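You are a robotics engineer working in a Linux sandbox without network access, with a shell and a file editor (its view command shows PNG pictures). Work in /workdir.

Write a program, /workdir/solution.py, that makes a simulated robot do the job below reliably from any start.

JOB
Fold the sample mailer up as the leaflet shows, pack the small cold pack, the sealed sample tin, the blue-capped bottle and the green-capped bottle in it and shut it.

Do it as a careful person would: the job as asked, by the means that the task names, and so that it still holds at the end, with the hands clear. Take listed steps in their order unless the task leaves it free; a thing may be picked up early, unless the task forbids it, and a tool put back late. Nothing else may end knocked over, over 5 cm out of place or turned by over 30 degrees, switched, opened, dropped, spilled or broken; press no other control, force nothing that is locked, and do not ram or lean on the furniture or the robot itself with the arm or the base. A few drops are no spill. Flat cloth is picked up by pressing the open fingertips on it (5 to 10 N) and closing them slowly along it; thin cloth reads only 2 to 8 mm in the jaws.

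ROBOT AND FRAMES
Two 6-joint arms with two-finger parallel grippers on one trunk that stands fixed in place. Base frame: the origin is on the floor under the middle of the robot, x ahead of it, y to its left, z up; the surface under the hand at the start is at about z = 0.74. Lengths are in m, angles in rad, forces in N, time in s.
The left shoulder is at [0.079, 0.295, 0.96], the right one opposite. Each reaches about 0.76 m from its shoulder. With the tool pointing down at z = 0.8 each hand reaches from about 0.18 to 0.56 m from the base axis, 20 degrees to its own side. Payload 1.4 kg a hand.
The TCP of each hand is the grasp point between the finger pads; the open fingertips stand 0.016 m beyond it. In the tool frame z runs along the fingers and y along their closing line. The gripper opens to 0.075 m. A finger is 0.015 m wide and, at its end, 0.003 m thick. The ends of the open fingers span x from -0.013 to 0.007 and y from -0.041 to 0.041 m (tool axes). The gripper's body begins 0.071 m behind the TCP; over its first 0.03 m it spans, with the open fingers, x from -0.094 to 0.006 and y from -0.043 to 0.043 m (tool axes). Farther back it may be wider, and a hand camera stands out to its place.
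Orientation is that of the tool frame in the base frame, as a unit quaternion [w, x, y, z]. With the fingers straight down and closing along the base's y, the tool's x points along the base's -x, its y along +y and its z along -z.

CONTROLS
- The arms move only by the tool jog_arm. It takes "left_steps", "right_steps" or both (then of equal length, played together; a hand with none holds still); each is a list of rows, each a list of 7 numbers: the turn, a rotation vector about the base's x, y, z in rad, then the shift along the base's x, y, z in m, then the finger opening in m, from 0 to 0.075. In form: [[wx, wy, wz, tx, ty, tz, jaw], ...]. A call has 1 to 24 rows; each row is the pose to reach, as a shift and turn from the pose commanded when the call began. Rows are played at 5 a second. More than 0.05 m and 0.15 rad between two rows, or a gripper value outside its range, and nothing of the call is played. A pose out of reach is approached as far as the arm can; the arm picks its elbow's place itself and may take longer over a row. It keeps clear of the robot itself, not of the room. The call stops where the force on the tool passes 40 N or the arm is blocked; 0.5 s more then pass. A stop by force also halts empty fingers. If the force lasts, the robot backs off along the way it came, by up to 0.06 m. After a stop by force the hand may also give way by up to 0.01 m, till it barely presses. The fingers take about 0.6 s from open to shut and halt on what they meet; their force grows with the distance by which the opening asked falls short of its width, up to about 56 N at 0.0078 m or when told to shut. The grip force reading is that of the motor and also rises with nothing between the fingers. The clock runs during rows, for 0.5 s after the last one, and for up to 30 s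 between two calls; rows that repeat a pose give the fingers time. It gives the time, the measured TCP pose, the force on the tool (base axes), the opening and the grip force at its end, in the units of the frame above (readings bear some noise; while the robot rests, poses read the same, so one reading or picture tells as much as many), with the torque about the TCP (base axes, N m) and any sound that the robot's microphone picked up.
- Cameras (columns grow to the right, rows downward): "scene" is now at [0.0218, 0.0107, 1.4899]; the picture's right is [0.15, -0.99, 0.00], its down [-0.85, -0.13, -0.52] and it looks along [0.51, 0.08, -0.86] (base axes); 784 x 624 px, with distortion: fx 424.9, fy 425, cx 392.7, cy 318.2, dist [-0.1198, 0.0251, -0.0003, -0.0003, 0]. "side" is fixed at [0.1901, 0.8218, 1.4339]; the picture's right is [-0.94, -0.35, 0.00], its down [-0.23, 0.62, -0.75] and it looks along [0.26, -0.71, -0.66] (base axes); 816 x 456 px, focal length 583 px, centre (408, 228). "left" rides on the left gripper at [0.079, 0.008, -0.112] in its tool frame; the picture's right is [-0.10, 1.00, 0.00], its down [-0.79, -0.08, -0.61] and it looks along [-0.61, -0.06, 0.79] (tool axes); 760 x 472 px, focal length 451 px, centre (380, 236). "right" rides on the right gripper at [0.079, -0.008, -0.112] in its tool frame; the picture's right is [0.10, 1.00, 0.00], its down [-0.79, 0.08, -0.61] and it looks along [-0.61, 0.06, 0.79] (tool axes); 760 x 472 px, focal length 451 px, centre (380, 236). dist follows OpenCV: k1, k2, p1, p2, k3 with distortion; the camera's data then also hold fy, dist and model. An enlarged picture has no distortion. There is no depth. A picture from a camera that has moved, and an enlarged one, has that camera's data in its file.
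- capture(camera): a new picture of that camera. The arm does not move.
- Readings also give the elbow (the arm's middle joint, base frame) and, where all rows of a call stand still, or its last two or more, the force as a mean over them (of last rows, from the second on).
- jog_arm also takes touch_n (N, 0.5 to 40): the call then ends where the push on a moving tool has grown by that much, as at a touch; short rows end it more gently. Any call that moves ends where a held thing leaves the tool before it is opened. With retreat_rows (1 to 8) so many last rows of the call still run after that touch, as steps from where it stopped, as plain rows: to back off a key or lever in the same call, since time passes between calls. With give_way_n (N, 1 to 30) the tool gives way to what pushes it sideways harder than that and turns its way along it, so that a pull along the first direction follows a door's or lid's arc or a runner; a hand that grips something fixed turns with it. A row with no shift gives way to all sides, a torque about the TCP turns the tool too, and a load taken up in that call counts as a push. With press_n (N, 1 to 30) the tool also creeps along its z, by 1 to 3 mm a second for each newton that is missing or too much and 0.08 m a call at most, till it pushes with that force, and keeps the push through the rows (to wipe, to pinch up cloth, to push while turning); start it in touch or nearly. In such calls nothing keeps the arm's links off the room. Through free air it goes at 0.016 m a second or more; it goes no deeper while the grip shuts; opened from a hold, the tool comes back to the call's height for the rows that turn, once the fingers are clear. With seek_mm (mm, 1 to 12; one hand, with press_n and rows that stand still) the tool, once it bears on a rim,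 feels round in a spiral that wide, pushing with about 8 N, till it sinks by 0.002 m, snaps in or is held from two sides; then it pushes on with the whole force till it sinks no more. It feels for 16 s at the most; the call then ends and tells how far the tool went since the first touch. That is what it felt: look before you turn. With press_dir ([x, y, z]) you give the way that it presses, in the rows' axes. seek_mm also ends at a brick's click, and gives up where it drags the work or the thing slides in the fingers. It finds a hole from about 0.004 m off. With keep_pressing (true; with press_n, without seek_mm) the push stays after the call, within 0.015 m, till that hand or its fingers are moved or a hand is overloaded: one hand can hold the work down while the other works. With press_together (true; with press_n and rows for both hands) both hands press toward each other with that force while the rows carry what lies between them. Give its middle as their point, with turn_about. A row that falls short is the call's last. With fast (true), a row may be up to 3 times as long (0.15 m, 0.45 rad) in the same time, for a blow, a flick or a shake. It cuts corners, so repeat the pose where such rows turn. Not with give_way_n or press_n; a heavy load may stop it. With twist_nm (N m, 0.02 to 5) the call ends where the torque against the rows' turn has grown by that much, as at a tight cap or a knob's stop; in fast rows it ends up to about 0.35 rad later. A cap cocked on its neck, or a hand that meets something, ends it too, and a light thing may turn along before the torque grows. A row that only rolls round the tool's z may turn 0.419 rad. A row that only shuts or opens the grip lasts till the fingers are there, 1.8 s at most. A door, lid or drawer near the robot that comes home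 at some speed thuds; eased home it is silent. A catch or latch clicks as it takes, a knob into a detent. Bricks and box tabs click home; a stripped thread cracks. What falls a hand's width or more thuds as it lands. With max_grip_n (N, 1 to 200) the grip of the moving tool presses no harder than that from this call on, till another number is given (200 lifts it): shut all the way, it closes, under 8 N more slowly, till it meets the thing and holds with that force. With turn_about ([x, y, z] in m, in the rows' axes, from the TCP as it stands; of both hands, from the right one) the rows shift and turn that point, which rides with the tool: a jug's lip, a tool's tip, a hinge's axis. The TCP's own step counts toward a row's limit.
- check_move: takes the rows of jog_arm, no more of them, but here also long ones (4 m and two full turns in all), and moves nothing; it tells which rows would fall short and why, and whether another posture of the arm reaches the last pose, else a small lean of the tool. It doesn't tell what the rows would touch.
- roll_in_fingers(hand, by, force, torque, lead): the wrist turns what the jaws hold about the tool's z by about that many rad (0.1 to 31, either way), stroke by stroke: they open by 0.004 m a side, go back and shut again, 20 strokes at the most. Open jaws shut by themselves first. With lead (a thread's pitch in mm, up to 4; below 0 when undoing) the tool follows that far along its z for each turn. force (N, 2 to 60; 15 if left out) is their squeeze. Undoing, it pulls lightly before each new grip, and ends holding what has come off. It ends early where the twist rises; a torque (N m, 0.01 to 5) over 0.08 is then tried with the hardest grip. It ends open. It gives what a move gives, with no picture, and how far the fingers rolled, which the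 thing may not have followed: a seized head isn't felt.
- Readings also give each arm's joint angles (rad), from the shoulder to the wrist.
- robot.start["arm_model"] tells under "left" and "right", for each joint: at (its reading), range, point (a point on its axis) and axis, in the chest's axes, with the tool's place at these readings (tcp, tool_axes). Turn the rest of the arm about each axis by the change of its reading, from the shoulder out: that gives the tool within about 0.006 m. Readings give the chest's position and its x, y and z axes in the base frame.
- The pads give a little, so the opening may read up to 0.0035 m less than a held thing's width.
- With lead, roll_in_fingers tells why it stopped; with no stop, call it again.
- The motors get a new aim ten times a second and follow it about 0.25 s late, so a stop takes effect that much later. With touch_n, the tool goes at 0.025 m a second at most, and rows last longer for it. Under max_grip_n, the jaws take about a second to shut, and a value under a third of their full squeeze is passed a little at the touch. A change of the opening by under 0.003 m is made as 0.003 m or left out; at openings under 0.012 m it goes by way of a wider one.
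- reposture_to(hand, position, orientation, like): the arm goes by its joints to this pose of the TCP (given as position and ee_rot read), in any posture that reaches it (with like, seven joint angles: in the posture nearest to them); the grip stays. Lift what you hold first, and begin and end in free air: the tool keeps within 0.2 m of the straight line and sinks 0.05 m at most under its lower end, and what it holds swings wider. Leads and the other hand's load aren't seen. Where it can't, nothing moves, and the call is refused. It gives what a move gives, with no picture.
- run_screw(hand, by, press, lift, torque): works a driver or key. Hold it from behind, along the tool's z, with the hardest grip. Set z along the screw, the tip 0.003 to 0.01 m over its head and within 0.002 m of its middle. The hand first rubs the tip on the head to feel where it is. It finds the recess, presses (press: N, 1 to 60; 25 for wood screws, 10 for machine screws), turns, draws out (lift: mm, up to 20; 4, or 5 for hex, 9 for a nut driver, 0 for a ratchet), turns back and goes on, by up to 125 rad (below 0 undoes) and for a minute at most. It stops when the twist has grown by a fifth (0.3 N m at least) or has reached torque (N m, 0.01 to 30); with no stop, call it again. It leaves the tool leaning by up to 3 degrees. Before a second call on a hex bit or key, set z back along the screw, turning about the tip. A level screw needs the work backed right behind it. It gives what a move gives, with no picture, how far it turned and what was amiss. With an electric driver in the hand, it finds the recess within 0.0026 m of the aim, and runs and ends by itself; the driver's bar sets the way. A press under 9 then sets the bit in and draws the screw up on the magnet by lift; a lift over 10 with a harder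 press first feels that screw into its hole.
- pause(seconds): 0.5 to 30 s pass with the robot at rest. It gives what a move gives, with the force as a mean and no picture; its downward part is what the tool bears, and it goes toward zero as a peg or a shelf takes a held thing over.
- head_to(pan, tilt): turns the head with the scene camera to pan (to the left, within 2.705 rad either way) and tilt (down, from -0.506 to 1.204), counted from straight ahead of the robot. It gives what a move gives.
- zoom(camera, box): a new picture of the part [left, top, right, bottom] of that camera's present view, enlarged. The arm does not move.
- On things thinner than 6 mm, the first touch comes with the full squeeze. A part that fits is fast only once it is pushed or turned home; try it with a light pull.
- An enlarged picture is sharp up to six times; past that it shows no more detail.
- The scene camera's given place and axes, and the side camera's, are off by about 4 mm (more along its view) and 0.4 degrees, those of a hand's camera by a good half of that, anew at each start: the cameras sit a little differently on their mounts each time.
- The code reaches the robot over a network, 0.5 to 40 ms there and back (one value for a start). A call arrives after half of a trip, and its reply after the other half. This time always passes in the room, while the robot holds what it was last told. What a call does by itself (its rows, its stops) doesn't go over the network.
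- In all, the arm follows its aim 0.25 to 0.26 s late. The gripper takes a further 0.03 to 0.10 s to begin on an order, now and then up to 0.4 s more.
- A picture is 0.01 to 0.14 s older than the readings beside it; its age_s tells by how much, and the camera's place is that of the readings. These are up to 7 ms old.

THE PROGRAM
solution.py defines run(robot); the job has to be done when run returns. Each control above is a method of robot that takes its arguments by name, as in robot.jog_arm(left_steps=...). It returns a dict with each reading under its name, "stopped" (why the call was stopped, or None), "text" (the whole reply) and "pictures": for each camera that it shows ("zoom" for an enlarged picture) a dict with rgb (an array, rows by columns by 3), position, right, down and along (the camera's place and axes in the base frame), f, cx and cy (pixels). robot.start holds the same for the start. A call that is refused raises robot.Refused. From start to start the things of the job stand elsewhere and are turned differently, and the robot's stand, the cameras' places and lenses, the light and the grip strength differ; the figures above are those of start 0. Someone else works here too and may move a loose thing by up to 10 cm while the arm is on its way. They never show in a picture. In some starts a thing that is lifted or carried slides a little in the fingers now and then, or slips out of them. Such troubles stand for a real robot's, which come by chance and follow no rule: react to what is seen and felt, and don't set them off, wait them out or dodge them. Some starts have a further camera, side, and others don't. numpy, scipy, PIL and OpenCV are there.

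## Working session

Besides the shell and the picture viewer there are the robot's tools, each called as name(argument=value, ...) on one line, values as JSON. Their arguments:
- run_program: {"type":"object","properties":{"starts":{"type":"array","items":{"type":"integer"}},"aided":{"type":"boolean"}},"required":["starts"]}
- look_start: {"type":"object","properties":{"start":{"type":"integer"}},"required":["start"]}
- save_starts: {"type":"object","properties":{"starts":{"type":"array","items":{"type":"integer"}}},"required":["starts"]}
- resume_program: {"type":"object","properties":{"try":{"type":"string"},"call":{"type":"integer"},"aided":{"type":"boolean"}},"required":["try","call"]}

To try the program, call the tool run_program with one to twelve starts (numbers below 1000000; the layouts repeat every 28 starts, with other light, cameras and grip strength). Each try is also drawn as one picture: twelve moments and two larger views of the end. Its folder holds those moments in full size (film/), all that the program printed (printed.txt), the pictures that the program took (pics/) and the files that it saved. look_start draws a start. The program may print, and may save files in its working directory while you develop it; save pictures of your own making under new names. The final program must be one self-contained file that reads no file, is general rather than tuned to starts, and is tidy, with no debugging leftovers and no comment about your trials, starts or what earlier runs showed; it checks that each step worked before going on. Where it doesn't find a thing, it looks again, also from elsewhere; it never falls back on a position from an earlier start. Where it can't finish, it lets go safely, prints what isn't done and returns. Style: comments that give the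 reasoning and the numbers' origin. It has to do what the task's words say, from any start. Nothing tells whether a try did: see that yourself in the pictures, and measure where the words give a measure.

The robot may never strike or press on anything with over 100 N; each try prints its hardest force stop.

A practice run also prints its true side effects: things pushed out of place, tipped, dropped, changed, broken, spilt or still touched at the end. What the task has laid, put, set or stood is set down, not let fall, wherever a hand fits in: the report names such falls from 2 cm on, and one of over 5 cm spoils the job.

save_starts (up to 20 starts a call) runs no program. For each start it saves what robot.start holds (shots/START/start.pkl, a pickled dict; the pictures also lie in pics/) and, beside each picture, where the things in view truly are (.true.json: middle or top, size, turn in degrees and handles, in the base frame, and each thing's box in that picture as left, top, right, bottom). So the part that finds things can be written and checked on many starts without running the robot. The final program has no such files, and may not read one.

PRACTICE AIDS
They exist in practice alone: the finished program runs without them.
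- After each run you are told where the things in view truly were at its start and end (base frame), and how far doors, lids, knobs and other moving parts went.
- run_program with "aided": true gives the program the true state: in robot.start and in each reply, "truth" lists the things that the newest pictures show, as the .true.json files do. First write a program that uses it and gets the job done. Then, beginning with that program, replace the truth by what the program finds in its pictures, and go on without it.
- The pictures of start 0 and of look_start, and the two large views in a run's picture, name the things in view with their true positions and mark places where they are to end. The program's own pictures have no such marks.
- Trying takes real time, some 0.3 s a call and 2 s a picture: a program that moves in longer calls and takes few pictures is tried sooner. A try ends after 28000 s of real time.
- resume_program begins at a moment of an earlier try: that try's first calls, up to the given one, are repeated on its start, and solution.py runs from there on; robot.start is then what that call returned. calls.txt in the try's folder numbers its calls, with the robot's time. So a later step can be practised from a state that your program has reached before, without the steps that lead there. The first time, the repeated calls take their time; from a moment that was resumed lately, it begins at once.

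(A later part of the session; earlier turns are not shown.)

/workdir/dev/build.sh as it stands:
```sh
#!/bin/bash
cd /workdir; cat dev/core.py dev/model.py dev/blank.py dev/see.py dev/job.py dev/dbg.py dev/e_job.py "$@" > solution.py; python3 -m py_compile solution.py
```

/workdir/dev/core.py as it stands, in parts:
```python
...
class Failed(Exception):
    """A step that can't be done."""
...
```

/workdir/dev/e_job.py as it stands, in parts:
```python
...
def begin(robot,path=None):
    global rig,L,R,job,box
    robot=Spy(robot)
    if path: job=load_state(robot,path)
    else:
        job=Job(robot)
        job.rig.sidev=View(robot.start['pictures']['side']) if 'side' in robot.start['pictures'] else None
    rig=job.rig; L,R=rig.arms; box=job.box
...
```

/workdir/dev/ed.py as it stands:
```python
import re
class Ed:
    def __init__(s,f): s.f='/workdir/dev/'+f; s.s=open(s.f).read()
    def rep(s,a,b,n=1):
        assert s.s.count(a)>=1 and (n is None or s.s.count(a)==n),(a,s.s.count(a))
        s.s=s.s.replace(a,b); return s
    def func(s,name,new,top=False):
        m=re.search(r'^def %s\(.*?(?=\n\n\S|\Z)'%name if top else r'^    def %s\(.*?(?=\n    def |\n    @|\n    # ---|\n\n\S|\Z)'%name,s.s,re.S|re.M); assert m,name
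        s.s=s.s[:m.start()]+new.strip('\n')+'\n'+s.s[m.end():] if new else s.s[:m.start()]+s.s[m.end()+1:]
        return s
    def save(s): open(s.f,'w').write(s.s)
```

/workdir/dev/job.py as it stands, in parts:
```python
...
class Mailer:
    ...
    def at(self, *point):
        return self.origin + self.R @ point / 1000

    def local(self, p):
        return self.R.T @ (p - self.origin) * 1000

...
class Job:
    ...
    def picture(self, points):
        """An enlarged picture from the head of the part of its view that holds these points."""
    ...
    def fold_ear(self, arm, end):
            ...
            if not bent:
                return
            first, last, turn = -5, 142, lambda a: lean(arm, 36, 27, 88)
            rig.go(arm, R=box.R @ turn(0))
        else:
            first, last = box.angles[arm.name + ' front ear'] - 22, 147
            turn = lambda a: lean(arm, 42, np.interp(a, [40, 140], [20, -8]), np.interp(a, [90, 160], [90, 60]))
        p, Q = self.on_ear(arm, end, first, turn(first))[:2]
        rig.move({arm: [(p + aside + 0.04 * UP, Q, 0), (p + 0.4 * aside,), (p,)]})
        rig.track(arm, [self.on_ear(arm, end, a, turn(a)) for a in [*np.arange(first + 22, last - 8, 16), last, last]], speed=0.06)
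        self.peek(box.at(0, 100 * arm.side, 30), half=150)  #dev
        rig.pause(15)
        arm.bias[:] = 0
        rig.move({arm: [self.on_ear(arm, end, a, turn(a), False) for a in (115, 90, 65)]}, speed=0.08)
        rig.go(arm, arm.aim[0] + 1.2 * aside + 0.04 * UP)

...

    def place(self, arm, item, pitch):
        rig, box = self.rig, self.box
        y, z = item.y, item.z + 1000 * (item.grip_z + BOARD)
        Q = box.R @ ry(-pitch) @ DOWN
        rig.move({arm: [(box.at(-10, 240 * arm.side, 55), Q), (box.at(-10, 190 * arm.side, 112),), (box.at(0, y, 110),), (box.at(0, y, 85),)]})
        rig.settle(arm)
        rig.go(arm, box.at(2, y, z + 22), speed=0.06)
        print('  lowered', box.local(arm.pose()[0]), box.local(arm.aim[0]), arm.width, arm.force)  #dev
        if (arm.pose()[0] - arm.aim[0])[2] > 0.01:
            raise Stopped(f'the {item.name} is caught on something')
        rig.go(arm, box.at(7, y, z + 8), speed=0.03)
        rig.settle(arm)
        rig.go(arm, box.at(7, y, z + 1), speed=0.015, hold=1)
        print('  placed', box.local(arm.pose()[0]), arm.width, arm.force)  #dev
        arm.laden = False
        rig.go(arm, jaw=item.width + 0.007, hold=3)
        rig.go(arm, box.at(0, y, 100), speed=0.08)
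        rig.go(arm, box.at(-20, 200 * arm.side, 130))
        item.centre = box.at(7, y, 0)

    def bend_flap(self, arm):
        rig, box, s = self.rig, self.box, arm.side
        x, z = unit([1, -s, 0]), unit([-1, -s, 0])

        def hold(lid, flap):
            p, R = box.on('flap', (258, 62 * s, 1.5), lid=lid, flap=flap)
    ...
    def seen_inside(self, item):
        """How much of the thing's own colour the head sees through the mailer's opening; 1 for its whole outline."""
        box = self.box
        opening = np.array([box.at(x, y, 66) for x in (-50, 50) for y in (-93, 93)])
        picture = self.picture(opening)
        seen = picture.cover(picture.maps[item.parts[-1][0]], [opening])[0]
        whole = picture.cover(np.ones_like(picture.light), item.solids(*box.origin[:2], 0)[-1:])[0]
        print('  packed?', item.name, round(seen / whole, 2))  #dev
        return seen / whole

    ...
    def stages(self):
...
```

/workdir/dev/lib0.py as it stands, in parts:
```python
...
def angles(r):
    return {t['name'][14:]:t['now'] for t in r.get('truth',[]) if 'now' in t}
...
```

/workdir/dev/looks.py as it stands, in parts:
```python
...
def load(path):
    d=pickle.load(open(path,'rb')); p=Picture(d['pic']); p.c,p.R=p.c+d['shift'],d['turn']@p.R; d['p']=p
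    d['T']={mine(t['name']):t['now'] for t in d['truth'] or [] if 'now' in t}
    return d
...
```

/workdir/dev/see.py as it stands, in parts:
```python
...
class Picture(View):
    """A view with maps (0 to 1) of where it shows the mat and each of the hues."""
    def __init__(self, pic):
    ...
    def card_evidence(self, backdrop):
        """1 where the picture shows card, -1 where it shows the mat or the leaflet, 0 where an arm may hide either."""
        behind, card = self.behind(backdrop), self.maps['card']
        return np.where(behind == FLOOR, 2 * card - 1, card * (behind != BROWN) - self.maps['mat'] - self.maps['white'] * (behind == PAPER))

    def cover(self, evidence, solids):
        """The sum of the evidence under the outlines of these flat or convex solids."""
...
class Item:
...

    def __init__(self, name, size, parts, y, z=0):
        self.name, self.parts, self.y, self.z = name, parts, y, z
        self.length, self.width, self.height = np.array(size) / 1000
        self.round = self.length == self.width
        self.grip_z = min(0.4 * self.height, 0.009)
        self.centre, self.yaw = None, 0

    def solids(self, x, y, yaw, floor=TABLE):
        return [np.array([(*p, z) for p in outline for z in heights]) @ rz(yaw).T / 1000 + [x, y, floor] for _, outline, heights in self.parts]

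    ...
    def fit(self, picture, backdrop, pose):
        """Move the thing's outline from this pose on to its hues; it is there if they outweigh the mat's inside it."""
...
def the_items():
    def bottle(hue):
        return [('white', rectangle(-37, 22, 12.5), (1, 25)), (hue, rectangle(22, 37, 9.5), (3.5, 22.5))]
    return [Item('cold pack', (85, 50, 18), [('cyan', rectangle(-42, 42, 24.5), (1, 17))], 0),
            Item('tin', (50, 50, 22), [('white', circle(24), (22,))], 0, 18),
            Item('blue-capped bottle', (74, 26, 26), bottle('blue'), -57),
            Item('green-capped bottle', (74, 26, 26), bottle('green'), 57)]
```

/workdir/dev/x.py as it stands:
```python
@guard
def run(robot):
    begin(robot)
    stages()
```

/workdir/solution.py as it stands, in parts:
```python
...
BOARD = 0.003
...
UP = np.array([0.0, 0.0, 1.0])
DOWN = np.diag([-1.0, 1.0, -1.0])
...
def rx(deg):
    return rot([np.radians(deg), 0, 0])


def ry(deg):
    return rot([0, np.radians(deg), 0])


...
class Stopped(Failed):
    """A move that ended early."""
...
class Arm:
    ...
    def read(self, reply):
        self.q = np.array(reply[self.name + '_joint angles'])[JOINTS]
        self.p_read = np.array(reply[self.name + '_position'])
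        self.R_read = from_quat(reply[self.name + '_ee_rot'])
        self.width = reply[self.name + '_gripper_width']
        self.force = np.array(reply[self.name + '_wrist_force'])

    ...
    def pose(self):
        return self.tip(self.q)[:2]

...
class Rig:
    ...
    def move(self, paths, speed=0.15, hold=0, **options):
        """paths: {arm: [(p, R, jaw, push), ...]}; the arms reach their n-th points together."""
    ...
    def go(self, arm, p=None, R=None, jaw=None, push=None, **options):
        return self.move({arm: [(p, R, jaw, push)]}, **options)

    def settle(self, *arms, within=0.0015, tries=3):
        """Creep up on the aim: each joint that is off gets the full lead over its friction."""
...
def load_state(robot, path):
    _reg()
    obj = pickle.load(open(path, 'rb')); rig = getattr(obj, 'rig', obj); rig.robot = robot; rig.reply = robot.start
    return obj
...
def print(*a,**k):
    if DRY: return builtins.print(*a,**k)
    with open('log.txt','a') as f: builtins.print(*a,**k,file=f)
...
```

```bash
cd /workdir && python3 - <<'E'
import sys; sys.path.insert(0,'dev')
from ed import Ed
e=Ed('see.py')
e.rep("""    def __init__(self, name, size, parts, y, z=0):
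        self.name, self.parts, self.y, self.z = name, parts, y, z""","""    def __init__(self, name, size, parts, entry, y, z):
        self.name, self.parts, self.entry, self.y, self.z = name, parts, entry, y, z""")
e.rep("self.grip_z = min(0.4 * self.height, 0.009)","self.grip_z = 0.45 * self.height")
e.rep("(1, 17))], 0),","(1, 17))], -26, -26, 0),").rep("(22,))], 0, 18),","(22,))], 33, 27, 0),").rep("bottle('blue'), -57)","bottle('blue'), -73, -65, 6)").rep("bottle('green'), 57)","bottle('green'), 73, 65, 10)")
e.save()
e=Ed('job.py')
e.func('place','''
    def place(self, arm, item, pitch):
        rig, box = self.rig, self.box
        z = item.z + 1000 * (item.grip_z + BOARD)
        # Near a side wall the hand leans inward, as its fingers get thicker toward their roots.
        Q, first, last = (box.R @ rx(y - np.clip(y, -62, 62)) @ ry(-pitch) @ DOWN for y in (0, item.entry, item.y))
        over = np.clip(item.entry, -63, 63)
        rig.move({arm: [(box.at(-10, 240 * arm.side, 55), Q), (box.at(-10, 190 * arm.side, 112),), (box.at(0, over, 110), first), (box.at(0, over, 85),)]})
        rig.settle(arm)
        rig.go(arm, box.at(2, item.entry, 42), speed=0.06)
        rig.settle(arm)
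        rig.go(arm, box.at(2, item.entry, z + 4), speed=0.03)
        print('  lowered', box.local(arm.pose()[0]), box.local(arm.aim[0]), arm.width, arm.force)  #dev
        if (arm.pose()[0] - arm.aim[0])[2] > 0.012:
            raise Stopped(f'the {item.name} is caught on something')
        rig.go(arm, box.at(8, item.y, z + 4), last, speed=0.03)
        rig.settle(arm)
        rig.go(arm, box.at(8, item.y, z), speed=0.015, hold=1)
        print('  placed', box.local(arm.pose()[0]), arm.width, arm.force)  #dev
        arm.laden = False
        rig.go(arm, jaw=item.width + 0.006, hold=3)
        rig.go(arm, box.at(0, np.clip(item.y, -60, 60), 100), speed=0.08)
        rig.go(arm, box.at(-20, 200 * arm.side, 130))
        item.centre = box.at(8, item.y, 0)
''')
e.rep("""        seen = picture.cover(picture.maps[item.parts[-1][0]], [opening])[0]
        whole = picture.cover(np.ones_like(picture.light), item.solids(*box.origin[:2], 0)[-1:])[0]
        print('  packed?', item.name, round(seen / whole, 2))  #dev
""","""        seen = picture.cover(sum(picture.maps[hue] for hue, _, _ in item.parts), [opening])[0]
        whole = picture.cover(np.ones_like(picture.light), item.solids(*box.origin[:2], 0))[0]
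        print('  packed?', item.name, round(seen / whole, 2), round(picture.cover(picture.maps[item.parts[-1][0]], [opening])[0] / whole, 2))  #dev
""")
e.rep("""        rig.move({arm: [(p + aside + 0.04 * UP, Q, 0), (p + 0.4 * aside,), (p,)]})
""","""        wide = box.R @ [0.014 * min(end, 0), 0, 0]
        rig.move({arm: [(p + wide + aside + 0.04 * UP, Q, 0), (p + wide + 0.5 * aside + 0.003 * UP,), (p,)]}, speed=0.1)
""")
e.save()
E
cat > /tmp/t.py <<'E'
exec(open('/workdir/solution.py').read().split('PEEK=True')[0])
import glob
class RB: start=None
rng=np.random.default_rng(0)
for s in (28,36,41):
  job=load_state(RB,f'/workdir/runs/073_start{s}/state_survey.pkl'); box=job.box
  out=[]
  for f in sorted(glob.glob(f'/workdir/runs/073_start{s}/look_*.pkl'))[3::4]:
    d=pickle.load(open(f,'rb')); pic=Picture(d['pic']); pic.c,pic.R=pic.c+d['shift'],d['turn']@pic.R
    ev=pic.card_evidence(d['backdrop'].astype(np.float32)); o,yaw,ang=d['after']; r=[]
    for k in range(3):
        a=rng.uniform(0,6.28); box.origin=o+0.1*np.array([np.cos(a),np.sin(a),0]); box.yaw=yaw+rng.uniform(-20,20); box.angles=dict(ang)
        for n in range(3):
            b=box.origin; sh=box.fit(pic,ev,d['panels'])
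            if np.linalg.norm(box.origin-b)<0.03 and sh>0.6: break
        r.append(f"{np.linalg.norm(box.origin-o)*1000:.0f}/{box.yaw-yaw:.0f}/{max([abs(box.angles[p]-ang[p]) for p in ang]):.0f}/q{sh:.1f}")
    out.append(f[-6:-4]+':'+' '.join(r))
  print(s,' | '.join(out))
E
dev/build.sh dev/x.py; time python3 /tmp/t.py
```

```text
28 04:0/-0/0/q0.9 0/0/0/q0.9 0/-0/0/q0.9 | 08:0/-0/0/q1.0 0/-0/0/q1.0 0/-0/0/q1.0 | 12:0/-0/0/q1.0 0/0/0/q1.0 0/0/0/q1.0 | 16:0/-0/0/q0.9 0/-0/0/q0.9 0/-0/0/q0.9 | 20:0/0/0/q0.9 0/0/0/q0.9 0/0/0/q0.9 | 24:0/0/0/q0.9 0/0/0/q0.9 0/0/0/q0.9 | 28:0/-0/0/q0.9 0/-0/0/q0.9 0/-0/0/q0.9 | 32:0/-0/0/q1.0 0/-0/0/q1.0 0/0/0/q1.0 | 36:0/-0/0/q1.0 0/-0/0/q1.0 0/-0/0/q1.0 | 40:0/-0/0/q0.9 0/0/0/q0.9 0/-0/0/q0.9 | 44:0/-0/0/q0.9 0/-0/0/q0.9 0/0/0/q0.9 | 48:0/-0/0/q0.9 0/-0/0/q0.9 0/-0/0/q0.9
36 04:0/0/0/q1.0 0/0/0/q1.0 0/0/0/q1.0 | 08:0/-0/0/q1.0 0/-0/0/q1.0 0/0/0/q1.0 | 12:0/-0/0/q1.0 0/-0/0/q1.0 0/-0/0/q1.0 | 16:0/-0/0/q1.0 0/0/0/q1.0 0/-0/0/q1.0 | 20:0/0/0/q0.9 0/0/0/q0.9 0/0/0/q0.9 | 24:0/0/0/q0.9 0/-0/0/q0.9 0/0/0/q0.9 | 28:0/-0/0/q0.9 0/-0/0/q0.9 0/0/0/q0.9 | 32:0/-0/0/q0.9 0/0/0/q0.9 0/0/0/q0.9 | 36:0/-0/0/q1.0 0/-0/0/q1.0 0/-0/0/q1.0 | 40:0/0/0/q1.0 64/-107/62/q0.1 0/0/0/q1.0 | 44:0/0/0/q1.0 0/0/0/q1.0 0/0/0/q1.0 | 48:0/0/0/q1.0 0/0/0/q1.0 0/0/0/q1.0
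41 04:0/0/0/q1.0 0/-0/0/q1.0 0/0/0/q1.0 | 08:0/0/0/q1.0 0/-0/0/q1.0 0/-0/0/q1.0 | 12:0/0/0/q1.0 0/0/0/q1.0 0/-0/0/q1.0 | 16:0/0/0/q0.9 0/0/0/q0.9 0/0/0/q0.9 | 20:0/0/0/q0.9 0/0/1/q0.9 0/-0/0/q0.9 | 24:0/0/0/q0.9 0/0/0/q0.9 0/0/0/q0.9 | 28:0/0/0/q1.0 0/0/0/q1.0 0/0/0/q1.0 | 32:0/-0/0/q1.0 0/-0/0/q1.0 0/-0/0/q1.0 | 36:0/0/0/q0.9 0/0/0/q0.9 0/0/0/q0.9 | 40:0/-0/0/q1.0 0/-0/0/q1.0 0/0/0/q1.0
real	0m40.499s
user	0m40.697s
sys	0m0.537s
```

```bash
cd /workdir && python3 - <<'E'
import sys; sys.path.insert(0,'dev')
from ed import Ed
e=Ed('job.py')
e.func('look','''
    def look(self, *panels):
        """Fit the mailer's place and the angles of these panels to its outline in a new picture."""
        box = self.box
        panels = list(dict.fromkeys(box.loose + list(panels)))
        origin, yaw, angles, fits = box.origin, box.yaw, box.angles, []
        # If the outline doesn't fit from where the mailer was left, the search begins anew 6 cm to each side.
        for shift in ((0, 0, 0), (0.06, 0, 0), (-0.06, 0, 0), (0, 0.06, 0), (0, -0.06, 0)):
            box.origin, box.yaw, box.angles = origin + shift, yaw, dict(angles)
            for _ in range(3):
                before = box.origin
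                picture = self.picture(np.concatenate(box.solids()))
                share = box.fit(picture, picture.card_evidence(self.backdrop), panels)
                if np.linalg.norm(box.origin - before) < 0.03:
                    break
            fits.append((share, box.origin, box.yaw, box.angles, picture))
            if share > 0.6:
                break
        share, box.origin, box.yaw, box.angles, picture = max(fits, key=lambda fit: fit[0])
        self.share = share  #dev
        if share < 0.35:
            raise Failed('the mailer is not seen any more')
        return picture
''').save()
E
cat > dev/x3.py <<'E'
_tuck=Job.tuck; _onflap=Job.on_flap
def tuck(self,*a):
    bad=not hasattr(self,'tucked') and int(self.edge*400)%3==0; self.tucked=1
    if bad:
        print('  SPOILT'); self.on_flap=lambda arm,lid,flap,*r,**k:_onflap(self,arm,min(lid,40),min(flap,92),*r,**k)
    try: _tuck(self,*a)
    finally:
        if bad: del self.on_flap
Job.tuck=tuck
@guard
def run(robot):
    begin(robot)
    stages()
E
grep -h "^table" runs/073_*/log.txt | awk '{print $2, int($2*400)%3}' | tr '\n' ';'; dev/build.sh dev/x3.py; S=1 python3 dev/dry.py | grep "miss [lr]\|Error\|dry\|DRY\|FAIL\|File\|DONE"
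```

```text
0.2775000000000001 0;0.33750000000000013 0;0.27500000000000013 2;0.27500000000000013 2;0.27500000000000013 2;0.23000000000000007 2;0.3750000000000002 0;0.22750000000000006 1;0.28500000000000014 0;0.2775000000000001 0;0.19500000000000003 0;0.19250000000000003 2;  DRY call 594: gap (-3, 'body', 'tip') beam 171 miss 0.000 [1513, 305]
  DRY call 595: gap (-1, 'body', 'tip') beam 171 miss 0.000 [363, 305]
  DRY call 596: gap (-3, 'body', 'tip') beam 171 miss 0.000 [363, 305]
  DRY call 597: gap (-1, 'body', 'tip') beam 171 miss 0.000 [363, 305]
  DRY call 598: gap (-2, 'body', 'tip') beam 158 miss 0.000 [368, 305]
  DRY call 599: gap (7, 'body', 'tip') beam 145 miss 0.000 [368, 305]
DONE
DONE
dry time 1138 calls 609
```

```bash
cd /workdir; ls; ls dev; wc -l dev/*.py solution.py; cat dev/build.sh; cat dev/x3.py
```

```text
__pycache__
dev
pics
runs
shots
solution.py
start0
blank.py
build.sh
core.py
core_070.py
core_073.py
dbg.py
dry.py
dryall.sh
e_cal.py
e_head.py
e_job.py
ed.py
geo.py
job.py
job_065.py
job_068.py
job_070.py
job_073.py
lg.sh
lib0.py
looks.py
model.py
mont.py
off.py
offj.py
pics.py
pnp.py
refit.py
see.py
sumlog.py
x.py
x1.py
x2.py
x3.py
    83 dev/blank.py
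   369 dev/core.py
   353 dev/core_070.py
   369 dev/core_073.py
    25 dev/dbg.py
    68 dev/dry.py
    15 dev/e_cal.py
    52 dev/e_head.py
    61 dev/e_job.py
    11 dev/ed.py
    72 dev/geo.py
  1089 dev/job.py
   518 dev/job_065.py
   918 dev/job_068.py
  1013 dev/job_070.py
  1063 dev/job_073.py
    74 dev/lib0.py
    22 dev/looks.py
    37 dev/model.py
    14 dev/mont.py
    18 dev/off.py
     9 dev/offj.py
     9 dev/pics.py
    48 dev/pnp.py
    17 dev/refit.py
   187 dev/see.py
    22 dev/sumlog.py
     4 dev/x.py
     4 dev/x1.py
     4 dev/x2.py
    13 dev/x3.py
  1864 solution.py
  8425 total
#!/bin/bash
cd /workdir; cat dev/core.py dev/model.py dev/blank.py dev/see.py dev/job.py dev/dbg.py dev/e_job.py "$@" > solution.py; python3 -m py_compile solution.py
_tuck=Job.tuck; _onflap=Job.on_flap
def tuck(self,*a):
    bad=not hasattr(self,'tucked') and int(self.edge*400)%3==0; self.tucked=1
    if bad:
        print('  SPOILT'); self.on_flap=lambda arm,lid,flap,*r,**k:_onflap(self,arm,min(lid,40),min(flap,92),*r,**k)
    try: _tuck(self,*a)
    finally:
        if bad: del self.on_flap
Job.tuck=tuck
@guard
def run(robot):
    begin(robot)
    stages()
```

```bash
cd /workdir; cat dev/core.py
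```

```text
import itertools
import re

import cv2
import numpy as np
from scipy.spatial.transform import Rotation

TABLE = 0.74
BOARD = 0.003
SIDE = {'left': 1, 'right': -1}
UP = np.array([0.0, 0.0, 1.0])
DOWN = np.diag([-1.0, 1.0, -1.0])
TIP = np.array([0.0, 0.0, 0.016])


def rot(w):
    return cv2.Rodrigues(np.asarray(w, float))[0]


def rotvec(R):
    return Rotation.from_matrix(R).as_rotvec()


def rx(deg):
    return rot([np.radians(deg), 0, 0])


def ry(deg):
    return rot([0, np.radians(deg), 0])


def rz(deg):
    return rot([0, 0, np.radians(deg)])


def from_quat(q):
    return Rotation.from_quat([q[1], q[2], q[3], q[0]]).as_matrix()


def to_quat(R):
    x, y, z, w = Rotation.from_matrix(R).as_quat()
    return [float(w), float(x), float(y), float(z)]


def unit(v):
    v = np.asarray(v, float)
    return v / np.linalg.norm(v, axis=-1, keepdims=True)


def skew(v):
    return np.array([[0, -v[2], v[1]], [v[2], 0, -v[0]], [-v[1], v[0], 0]])


def orthonormal(M):
    u, _, v = np.linalg.svd(M)
    return u @ v


class Failed(Exception):
    """A step that can't be done."""


class Stopped(Failed):
    """A move that ended early."""


# ---------------------------------------------------------------- cameras

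class View:
    """A picture with its camera; c is the camera's place, R its axes (right, down, along)."""

    def __init__(self, pic):
        self.rgb = pic['rgb']
        self.c = np.array(pic['position'], float)
        self.R = orthonormal(np.array([pic['right'], pic['down'], pic['along']], float).T)
        self.f = np.array([pic['f'], pic.get('fy', pic['f'])])
        self.centre = np.array([pic['cx'], pic['cy']])
        self.dist = np.array(pic['dist'] if pic.get('dist') is not None else [0.0] * 5)

    def project(self, P, c=None, R=None):
        d = (np.asarray(P) - (self.c if c is None else c)) @ (self.R if R is None else R)
        u = d[..., :2] / np.maximum(d[..., 2:], 1e-3)
        if self.dist.any():
            # The tangential terms are worth under 0.2 px and are left out.
            r = np.minimum((u * u).sum(-1, keepdims=True), 2.5)
            u = u * (1 + r * (self.dist[0] + r * (self.dist[1] + r * self.dist[4])))
        return u * self.f + self.centre

    def on_plane(self, uv, z):
        d = u = (np.asarray(uv, float) - self.centre) / self.f
        for _ in range(8):
            r = (u * u).sum(-1, keepdims=True)
            u = d / (1 + r * (self.dist[0] + r * (self.dist[1] + r * self.dist[4])))
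        ray = np.concatenate([u, np.ones_like(u[..., :1])], -1) @ self.R.T
        return self.c + ray * (z - self.c[2]) / ray[..., 2:]

    def sample(self, image, uv, border=0):
        uv = (uv - 0.5).astype(np.float32)
        return cv2.remap(image, uv[..., 0], uv[..., 1], cv2.INTER_LINEAR, borderValue=border)


# ---------------------------------------------------------------- arms

JOINTS = [0, 1, 3, 4, 5, 6]
DEAD_BAND = np.array([0.0045, 0.016, 0.010, 0.008, 0.008, 0.007])
HOVER = np.array([0.01, 0, -0.06])
STIFFNESS = np.array([80.0, 80.0, 80.0, 10.0, 10.0, 10.0])


class Arm:
    def __init__(self, name, start):
        m = start['arm_model'][name]
        chest = np.array(start['chest position'])
        self.name, self.side = name, SIDE[name]
        self.q0 = np.array(m['at'])[JOINTS]
        self.limits = np.array(m['range'])[JOINTS]
        self.points = np.array(m['point'])[JOINTS] + chest
        self.axes = unit(np.array(m['axis'])[JOINTS])
        self.p0 = np.array(m['tcp']) + chest
        self.R0 = orthonormal(np.array(m['tool_axes']).T)
        # joint offsets, base shift and turn, camera shift and turn, sag of joints 2-4
        self.prior = np.array([0.03] * 6 + [0.015] * 3 + [0.008] * 3 + [0.003] * 3 + [0.005] * 3 + [0.006] * 3)
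        self.cal = np.zeros(21)
        self.sights = []
        self.lag = np.zeros(6)
        self.bias = np.zeros(6)
        self.jaw = 0.075
        self.push = np.zeros(6)
        self.laden = self.unsure = False
        self.read(start)
        self.cmd = self.p_read, self.R_read
        self.q_aim = self.q.copy()
        self.aim = self.pose()

    def read(self, reply):
        self.q = np.array(reply[self.name + '_joint angles'])[JOINTS]
        self.p_read = np.array(reply[self.name + '_position'])
        self.R_read = from_quat(reply[self.name + '_ee_rot'])
        self.width = reply[self.name + '_gripper_width']
        self.force = np.array(reply[self.name + '_wrist_force'])

    def chain(self, q):
        """The TCP's pose by the maker's model, and each joint's axis and point."""
        R, t = np.eye(3), np.zeros(3)
        axes, points = np.empty((6, 3)), np.empty((6, 3))
        for i in range(6):
            axes[i], points[i] = R @ self.axes[i], R @ self.points[i] + t
            R = R @ rot(self.axes[i] * (q[i] - self.q0[i]))
            t = points[i] - R @ self.points[i]
        return R @ self.p0 + t, R @ self.R0, axes, points

    def tip(self, q, cal=None):
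        """The true pose of the shut fingertips at the readings q, and its Jacobian."""
        cal = self.cal if cal is None else cal
        p, R, axes, points = self.chain(q + cal[:6])
        hand = p + R @ [-0.04, 0, -0.11]
        p = p + R @ TIP
        J = np.r_[np.cross(axes, p - points).T, axes.T]
        reach = np.cross(axes[1], [0, 0, -1.0])
        sag = J[:, 1:4] @ (cal[18:] * -10 * ((hand - points[1:4]) @ reach))
        B = rot(cal[9:12])
        p = self.points[0] + cal[6:9] + B @ (p + sag[:3] - self.points[0])
        return p, B @ rot(sag[3:]) @ R, J

    def pose(self):
        return self.tip(self.q)[:2]

    def solve(self, p, R, q=None):
        """Joint readings that put the fingertips at p, R, and by how much they miss it."""
        q = (self.q_aim if q is None else q).copy()
        low, high = self.limits[:, 0] + 0.06, self.limits[:, 1] - 0.06
        low[2] = 0.55
        for _ in range(40):
            x, Q, J = self.tip(q)
            e = np.r_[p - x, 0.1 * cv2.Rodrigues(R @ Q.T)[0].ravel()]
            if np.linalg.norm(e) < 1e-4:
                break
            J[3:] *= 0.1
            g = J.T @ e
            J[:, ((q <= low) & (g < 0)) | ((q >= high) & (g > 0))] = 0
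            d = np.linalg.solve(J.T @ J + 2e-5 * np.eye(6), J.T @ e)
            if np.abs(d).max() < 1e-4:
                break
            q = np.clip(q + d * min(1, 0.4 / np.abs(d).max()), low, high)
        return q, np.linalg.norm(e)

    def distance(self, points):
        """How far points are from the shoulder's upright axis."""
        return np.linalg.norm(points[..., :2] - self.points[0][:2], axis=-1)

    def holds(self, item):
        return abs(self.width - item.width) < 0.005

    def reaches(self, p, R):
        """Whether the pose can be had with the elbow bent enough to leave room for corrections."""
        # The plate that the arms stand on ends at x = 0.153, z = 0.893; the hand camera has to stay 2 cm off it.
        x, _, z = p + R @ [0.085, 0, -0.138]
        if x < 0.195 and z < 0.935:
            return False
        q, miss = self.solve(p, R, np.array([0.0, 0.6, 1.5, 0.5, 1.57, 0.0]))
        return miss < 0.001 and q[2] > 0.75

    def can_grasp(self, p, R):
        return all(self.reaches(x, R) for x in (p, p + 0.05 * UP, p + R @ HOVER + 0.012 * UP))

    def camera(self, mount, q, cal=None):
        cal = self.cal if cal is None else cal
        p, R, _ = self.tip(q, cal)
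        return p + R @ (mount[0] + cal[12:15]), R @ rot(cal[15:18]) @ mount[1]

    def mount(self, view):
        """The hand camera's stated pose in the frame of the fingertips."""
        return self.R_read.T @ (view.c - self.p_read) - TIP, self.R_read.T @ view.R

    def calibrate(self):
        def errors(cal):
            out = []
            for q, mount, c, R, root in self.sights:
                c1, R1 = self.camera(mount, q, cal)
                out.append(root @ np.r_[c1 - c, cv2.Rodrigues(R1 @ R.T)[0].ravel()])
            return np.array(out)
        for k in range(4):
            e = errors(self.cal)
            w = 1 / np.sqrt(1 + (e * e).sum(1) / 12) if k else np.ones(len(e))
            J = np.stack([(errors(self.cal + d) - e) / 1e-5 for d in 1e-5 * np.eye(21)], -1)
            J = (J * w[:, None, None]).reshape(-1, 21)
            self.cal -= np.linalg.solve(J.T @ J + np.diag(self.prior ** -2.0),
                                        J.T @ (e * w[:, None]).ravel() + self.cal / self.prior ** 2)
        self.q_aim = self.q.copy()
        self.aim = self.pose()
        return np.linalg.norm(errors(self.cal), axis=1)

    def command(self, p, R, force=None):
        """The pose to command so that the fingertips go to p, R and push with force."""
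        q, miss = self.solve(p, R)
        self.miss = max(getattr(self, 'miss', 0), miss)
        self.lag = np.clip(self.lag + 4 * (q - self.q_aim), -DEAD_BAND, DEAD_BAND)
        self.q_aim, self.aim = q, (p, R)
        q = q + self.lag + self.bias
        if force is not None:
            q = q + self.tip(self.q_aim)[2].T @ force / STIFFNESS
        return self.chain(np.clip(q, self.limits[:, 0] + 0.02, self.limits[:, 1] - 0.02))[:2]


class Rig:
    def __init__(self, robot):
        self.robot = robot
        self.reply = robot.start
        self.left, self.right = self.arms = [Arm(n, robot.start) for n in SIDE]
        self.clicks = 0

    def call(self, control, **arguments):
        try:
            reply = self.reply = getattr(self.robot, control)(**arguments)
        except self.robot.Refused as refusal:
            self.stop(refusal)
        for a in self.arms:
            a.read(reply)
        self.clicks += sum(line.count('click') for line in reply['text'].split('\n') if line.startswith('heard'))
        for line in reply['text'].split('\n'):  #dev
            if line and not line.startswith(('left_', 'right_', 'time', 'chest', 'head', 'left joints', 'right joints', 'stops so far')):  #dev
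                print('  reply:', line)  #dev
        return reply

    def capture(self, camera):
        return self.robot.capture(camera=camera)['pictures'][camera]

    def zoom(self, box):
        return self.robot.zoom(camera='scene', box=box)['pictures']['zoom']

    def stop(self, why):
        """Drop what was planned, so that the next move begins where the hands are."""
        for a in self.arms:
            a.q_aim, a.aim, a.push = a.q.copy(), a.pose(), np.zeros(6)
        raise Stopped(why)

    def pause(self, seconds=0.5):
        self.call('pause', seconds=seconds)

    def move(self, paths, speed=0.15, hold=0, **options):
        """paths: {arm: [(p, R, jaw, push), ...]}; the arms reach their n-th points together."""
        rows = {a: [] for a in paths}
        for k in range(max(len(p) for p in paths.values())):
            legs, n = {}, 1
            for a, path in paths.items():
                p, R, jaw, push = (*path[min(k, len(path) - 1)], None, None, None)[:4]
                p0, R0 = a.aim
                p = p0 if p is None else np.asarray(p, float)
                w = np.zeros(3) if R is None else rotvec(R @ R0.T)
                push = np.r_[[] if push is None else push, np.zeros(6)][:6]
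                jaw = a.jaw if jaw is None else jaw
                legs[a] = p0, p - p0, R0, w, a.jaw if min(jaw, a.jaw) >= 0.012 else jaw, jaw, a.push, push
                n = max(n, np.linalg.norm(p - p0) / (0.2 * speed), np.linalg.norm(w) / 0.11,
                        np.linalg.norm(push - a.push) / 3, abs(jaw - a.jaw) / 0.0125)
            n = int(np.ceil(n - 1e-6))
            for a, (p0, d, R0, w, j0, j1, f0, f1) in legs.items():
                for t in np.arange(1, n + 1) / n:
                    rows[a].append((*a.command(p0 + t * d, rot(t * w) @ R0, f0 + t * (f1 - f0)), j0 + t * (j1 - j0)))
                a.jaw, a.push = j1, f1
        for a in rows:
            rows[a] += rows[a][-1:] * hold
            if a.miss > 0.008:
                print('  miss', a.name, round(a.miss, 3), a.q_aim.round(2))
            a.miss = 0
        return self.play(rows, **options)

    def play(self, rows, **options):
        """Send rows of commanded poses, cut to the steps (0.05 m, 0.15 rad) and the 24 rows that a call takes."""
        fine = {a: [] for a in rows}
        last = {a: a.cmd for a in rows}
        for k in range(len(next(iter(rows.values())))):
            d = {a: (rows[a][k][0] - last[a][0], rotvec(rows[a][k][1] @ last[a][1].T)) for a in rows}
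            n = int(max(max(np.linalg.norm(t) / 0.049, np.linalg.norm(w) / 0.147) for t, w in d.values())) + 1
            for a, (t, w) in d.items():
                fine[a] += [(last[a][0] + t * i / n, rot(w * i / n) @ last[a][1], rows[a][k][2]) for i in range(1, n + 1)]
                last[a] = rows[a][k][:2]
        for k in range(0, len(next(iter(fine.values()))), 24):
            steps = {a.name + '_steps': [[*rotvec(R @ a.cmd[1].T).tolist(), *(p - a.cmd[0]).tolist(), float(np.clip(jaw, 0, 0.075))]
                                         for p, R, jaw in fine[a][k:k + 24]] for a in rows}
            reply = self.call('jog_arm', **steps, **options)
            short = max(map(float, re.findall(r'short by ([\d.]+) m', reply['text'])), default=0)
            for a in rows:
                a.cmd = fine[a][k:k + 24][-1][:2]
                a.unsure |= 'out of reach' in reply['text']
            if not reply['stopped'] and short < 0.01:
                continue
            print('  stopped:', [(a.q.round(2), a.force) for a in rows])  #dev
            # After a stop the robot takes the measured poses for the commanded ones.
            waiting = {a: a.cmd for a in self.arms if a not in rows}
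            for a in self.arms if reply['stopped'] else rows:
                a.cmd, a.unsure = (a.p_read, a.R_read), True
            lost = re.search(r'row (\d+) \((\w+) hand\): the held thing left', reply['text'])
            if not lost or any(a.laden for a in self.arms if a.name == lost[2]):
                self.stop(reply['stopped'] or 'a pose is out of reach')
            # A panel that slides out from between the fingers while it is folded is no loss.
            # The other hand takes up its push again, gently, and the move goes on.
            for a, (p, R) in waiting.items():
                w = rotvec(R @ a.R_read.T)
                self.play({a: [(a.p_read + t * (p - a.p_read), rot(t * w) @ a.R_read, a.jaw) for t in np.linspace(0.125, 1, 8)]})
            return self.play({a: fine[a][k + int(lost[1]):] or fine[a][-1:] for a in rows}, **options)

    def reposture(self, arm):
        """The one move that is given in absolute terms: after it the commanded pose is known for sure."""
        p, R = arm.chain(arm.q_aim)[:2]
        self.call('reposture_to', hand=arm.name, position=p.tolist(), orientation=to_quat(R), like=np.insert(arm.q_aim, 2, 0).tolist())
        arm.cmd, arm.unsure = (p, R), False

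    def go(self, arm, p=None, R=None, jaw=None, push=None, **options):
        return self.move({arm: [(p, R, jaw, push)]}, **options)

    def settle(self, *arms, within=0.0015, tries=3):
        """Creep up on the aim: each joint that is off gets the full lead over its friction."""
        for _ in range(tries):
            off = [a for a in arms if np.linalg.norm(a.pose()[0] - a.aim[0]) > within]
            if not off:
                return
            for a in off:
                e = a.q_aim - a.q
                want = np.where(np.abs(e) > 0.0015, np.sign(e) * DEAD_BAND, a.lag)
                same = want * a.lag > 0.5 * DEAD_BAND ** 2
                a.bias = np.clip(a.bias + np.where(same, 0.8, 0.4) * e, -0.06, 0.06)
                a.lag = want
            self.move({a: [(None, None, None, a.push)] for a in off}, hold=1)

    def track(self, arm, path, **options):
        """Follow a path point by point and lean into what holds the hand back."""
        for point in path:
            self.move({arm: [point]}, **options)
            arm.bias = np.clip(arm.bias + 0.6 * (arm.q_aim - arm.q), -0.06, 0.06)
```

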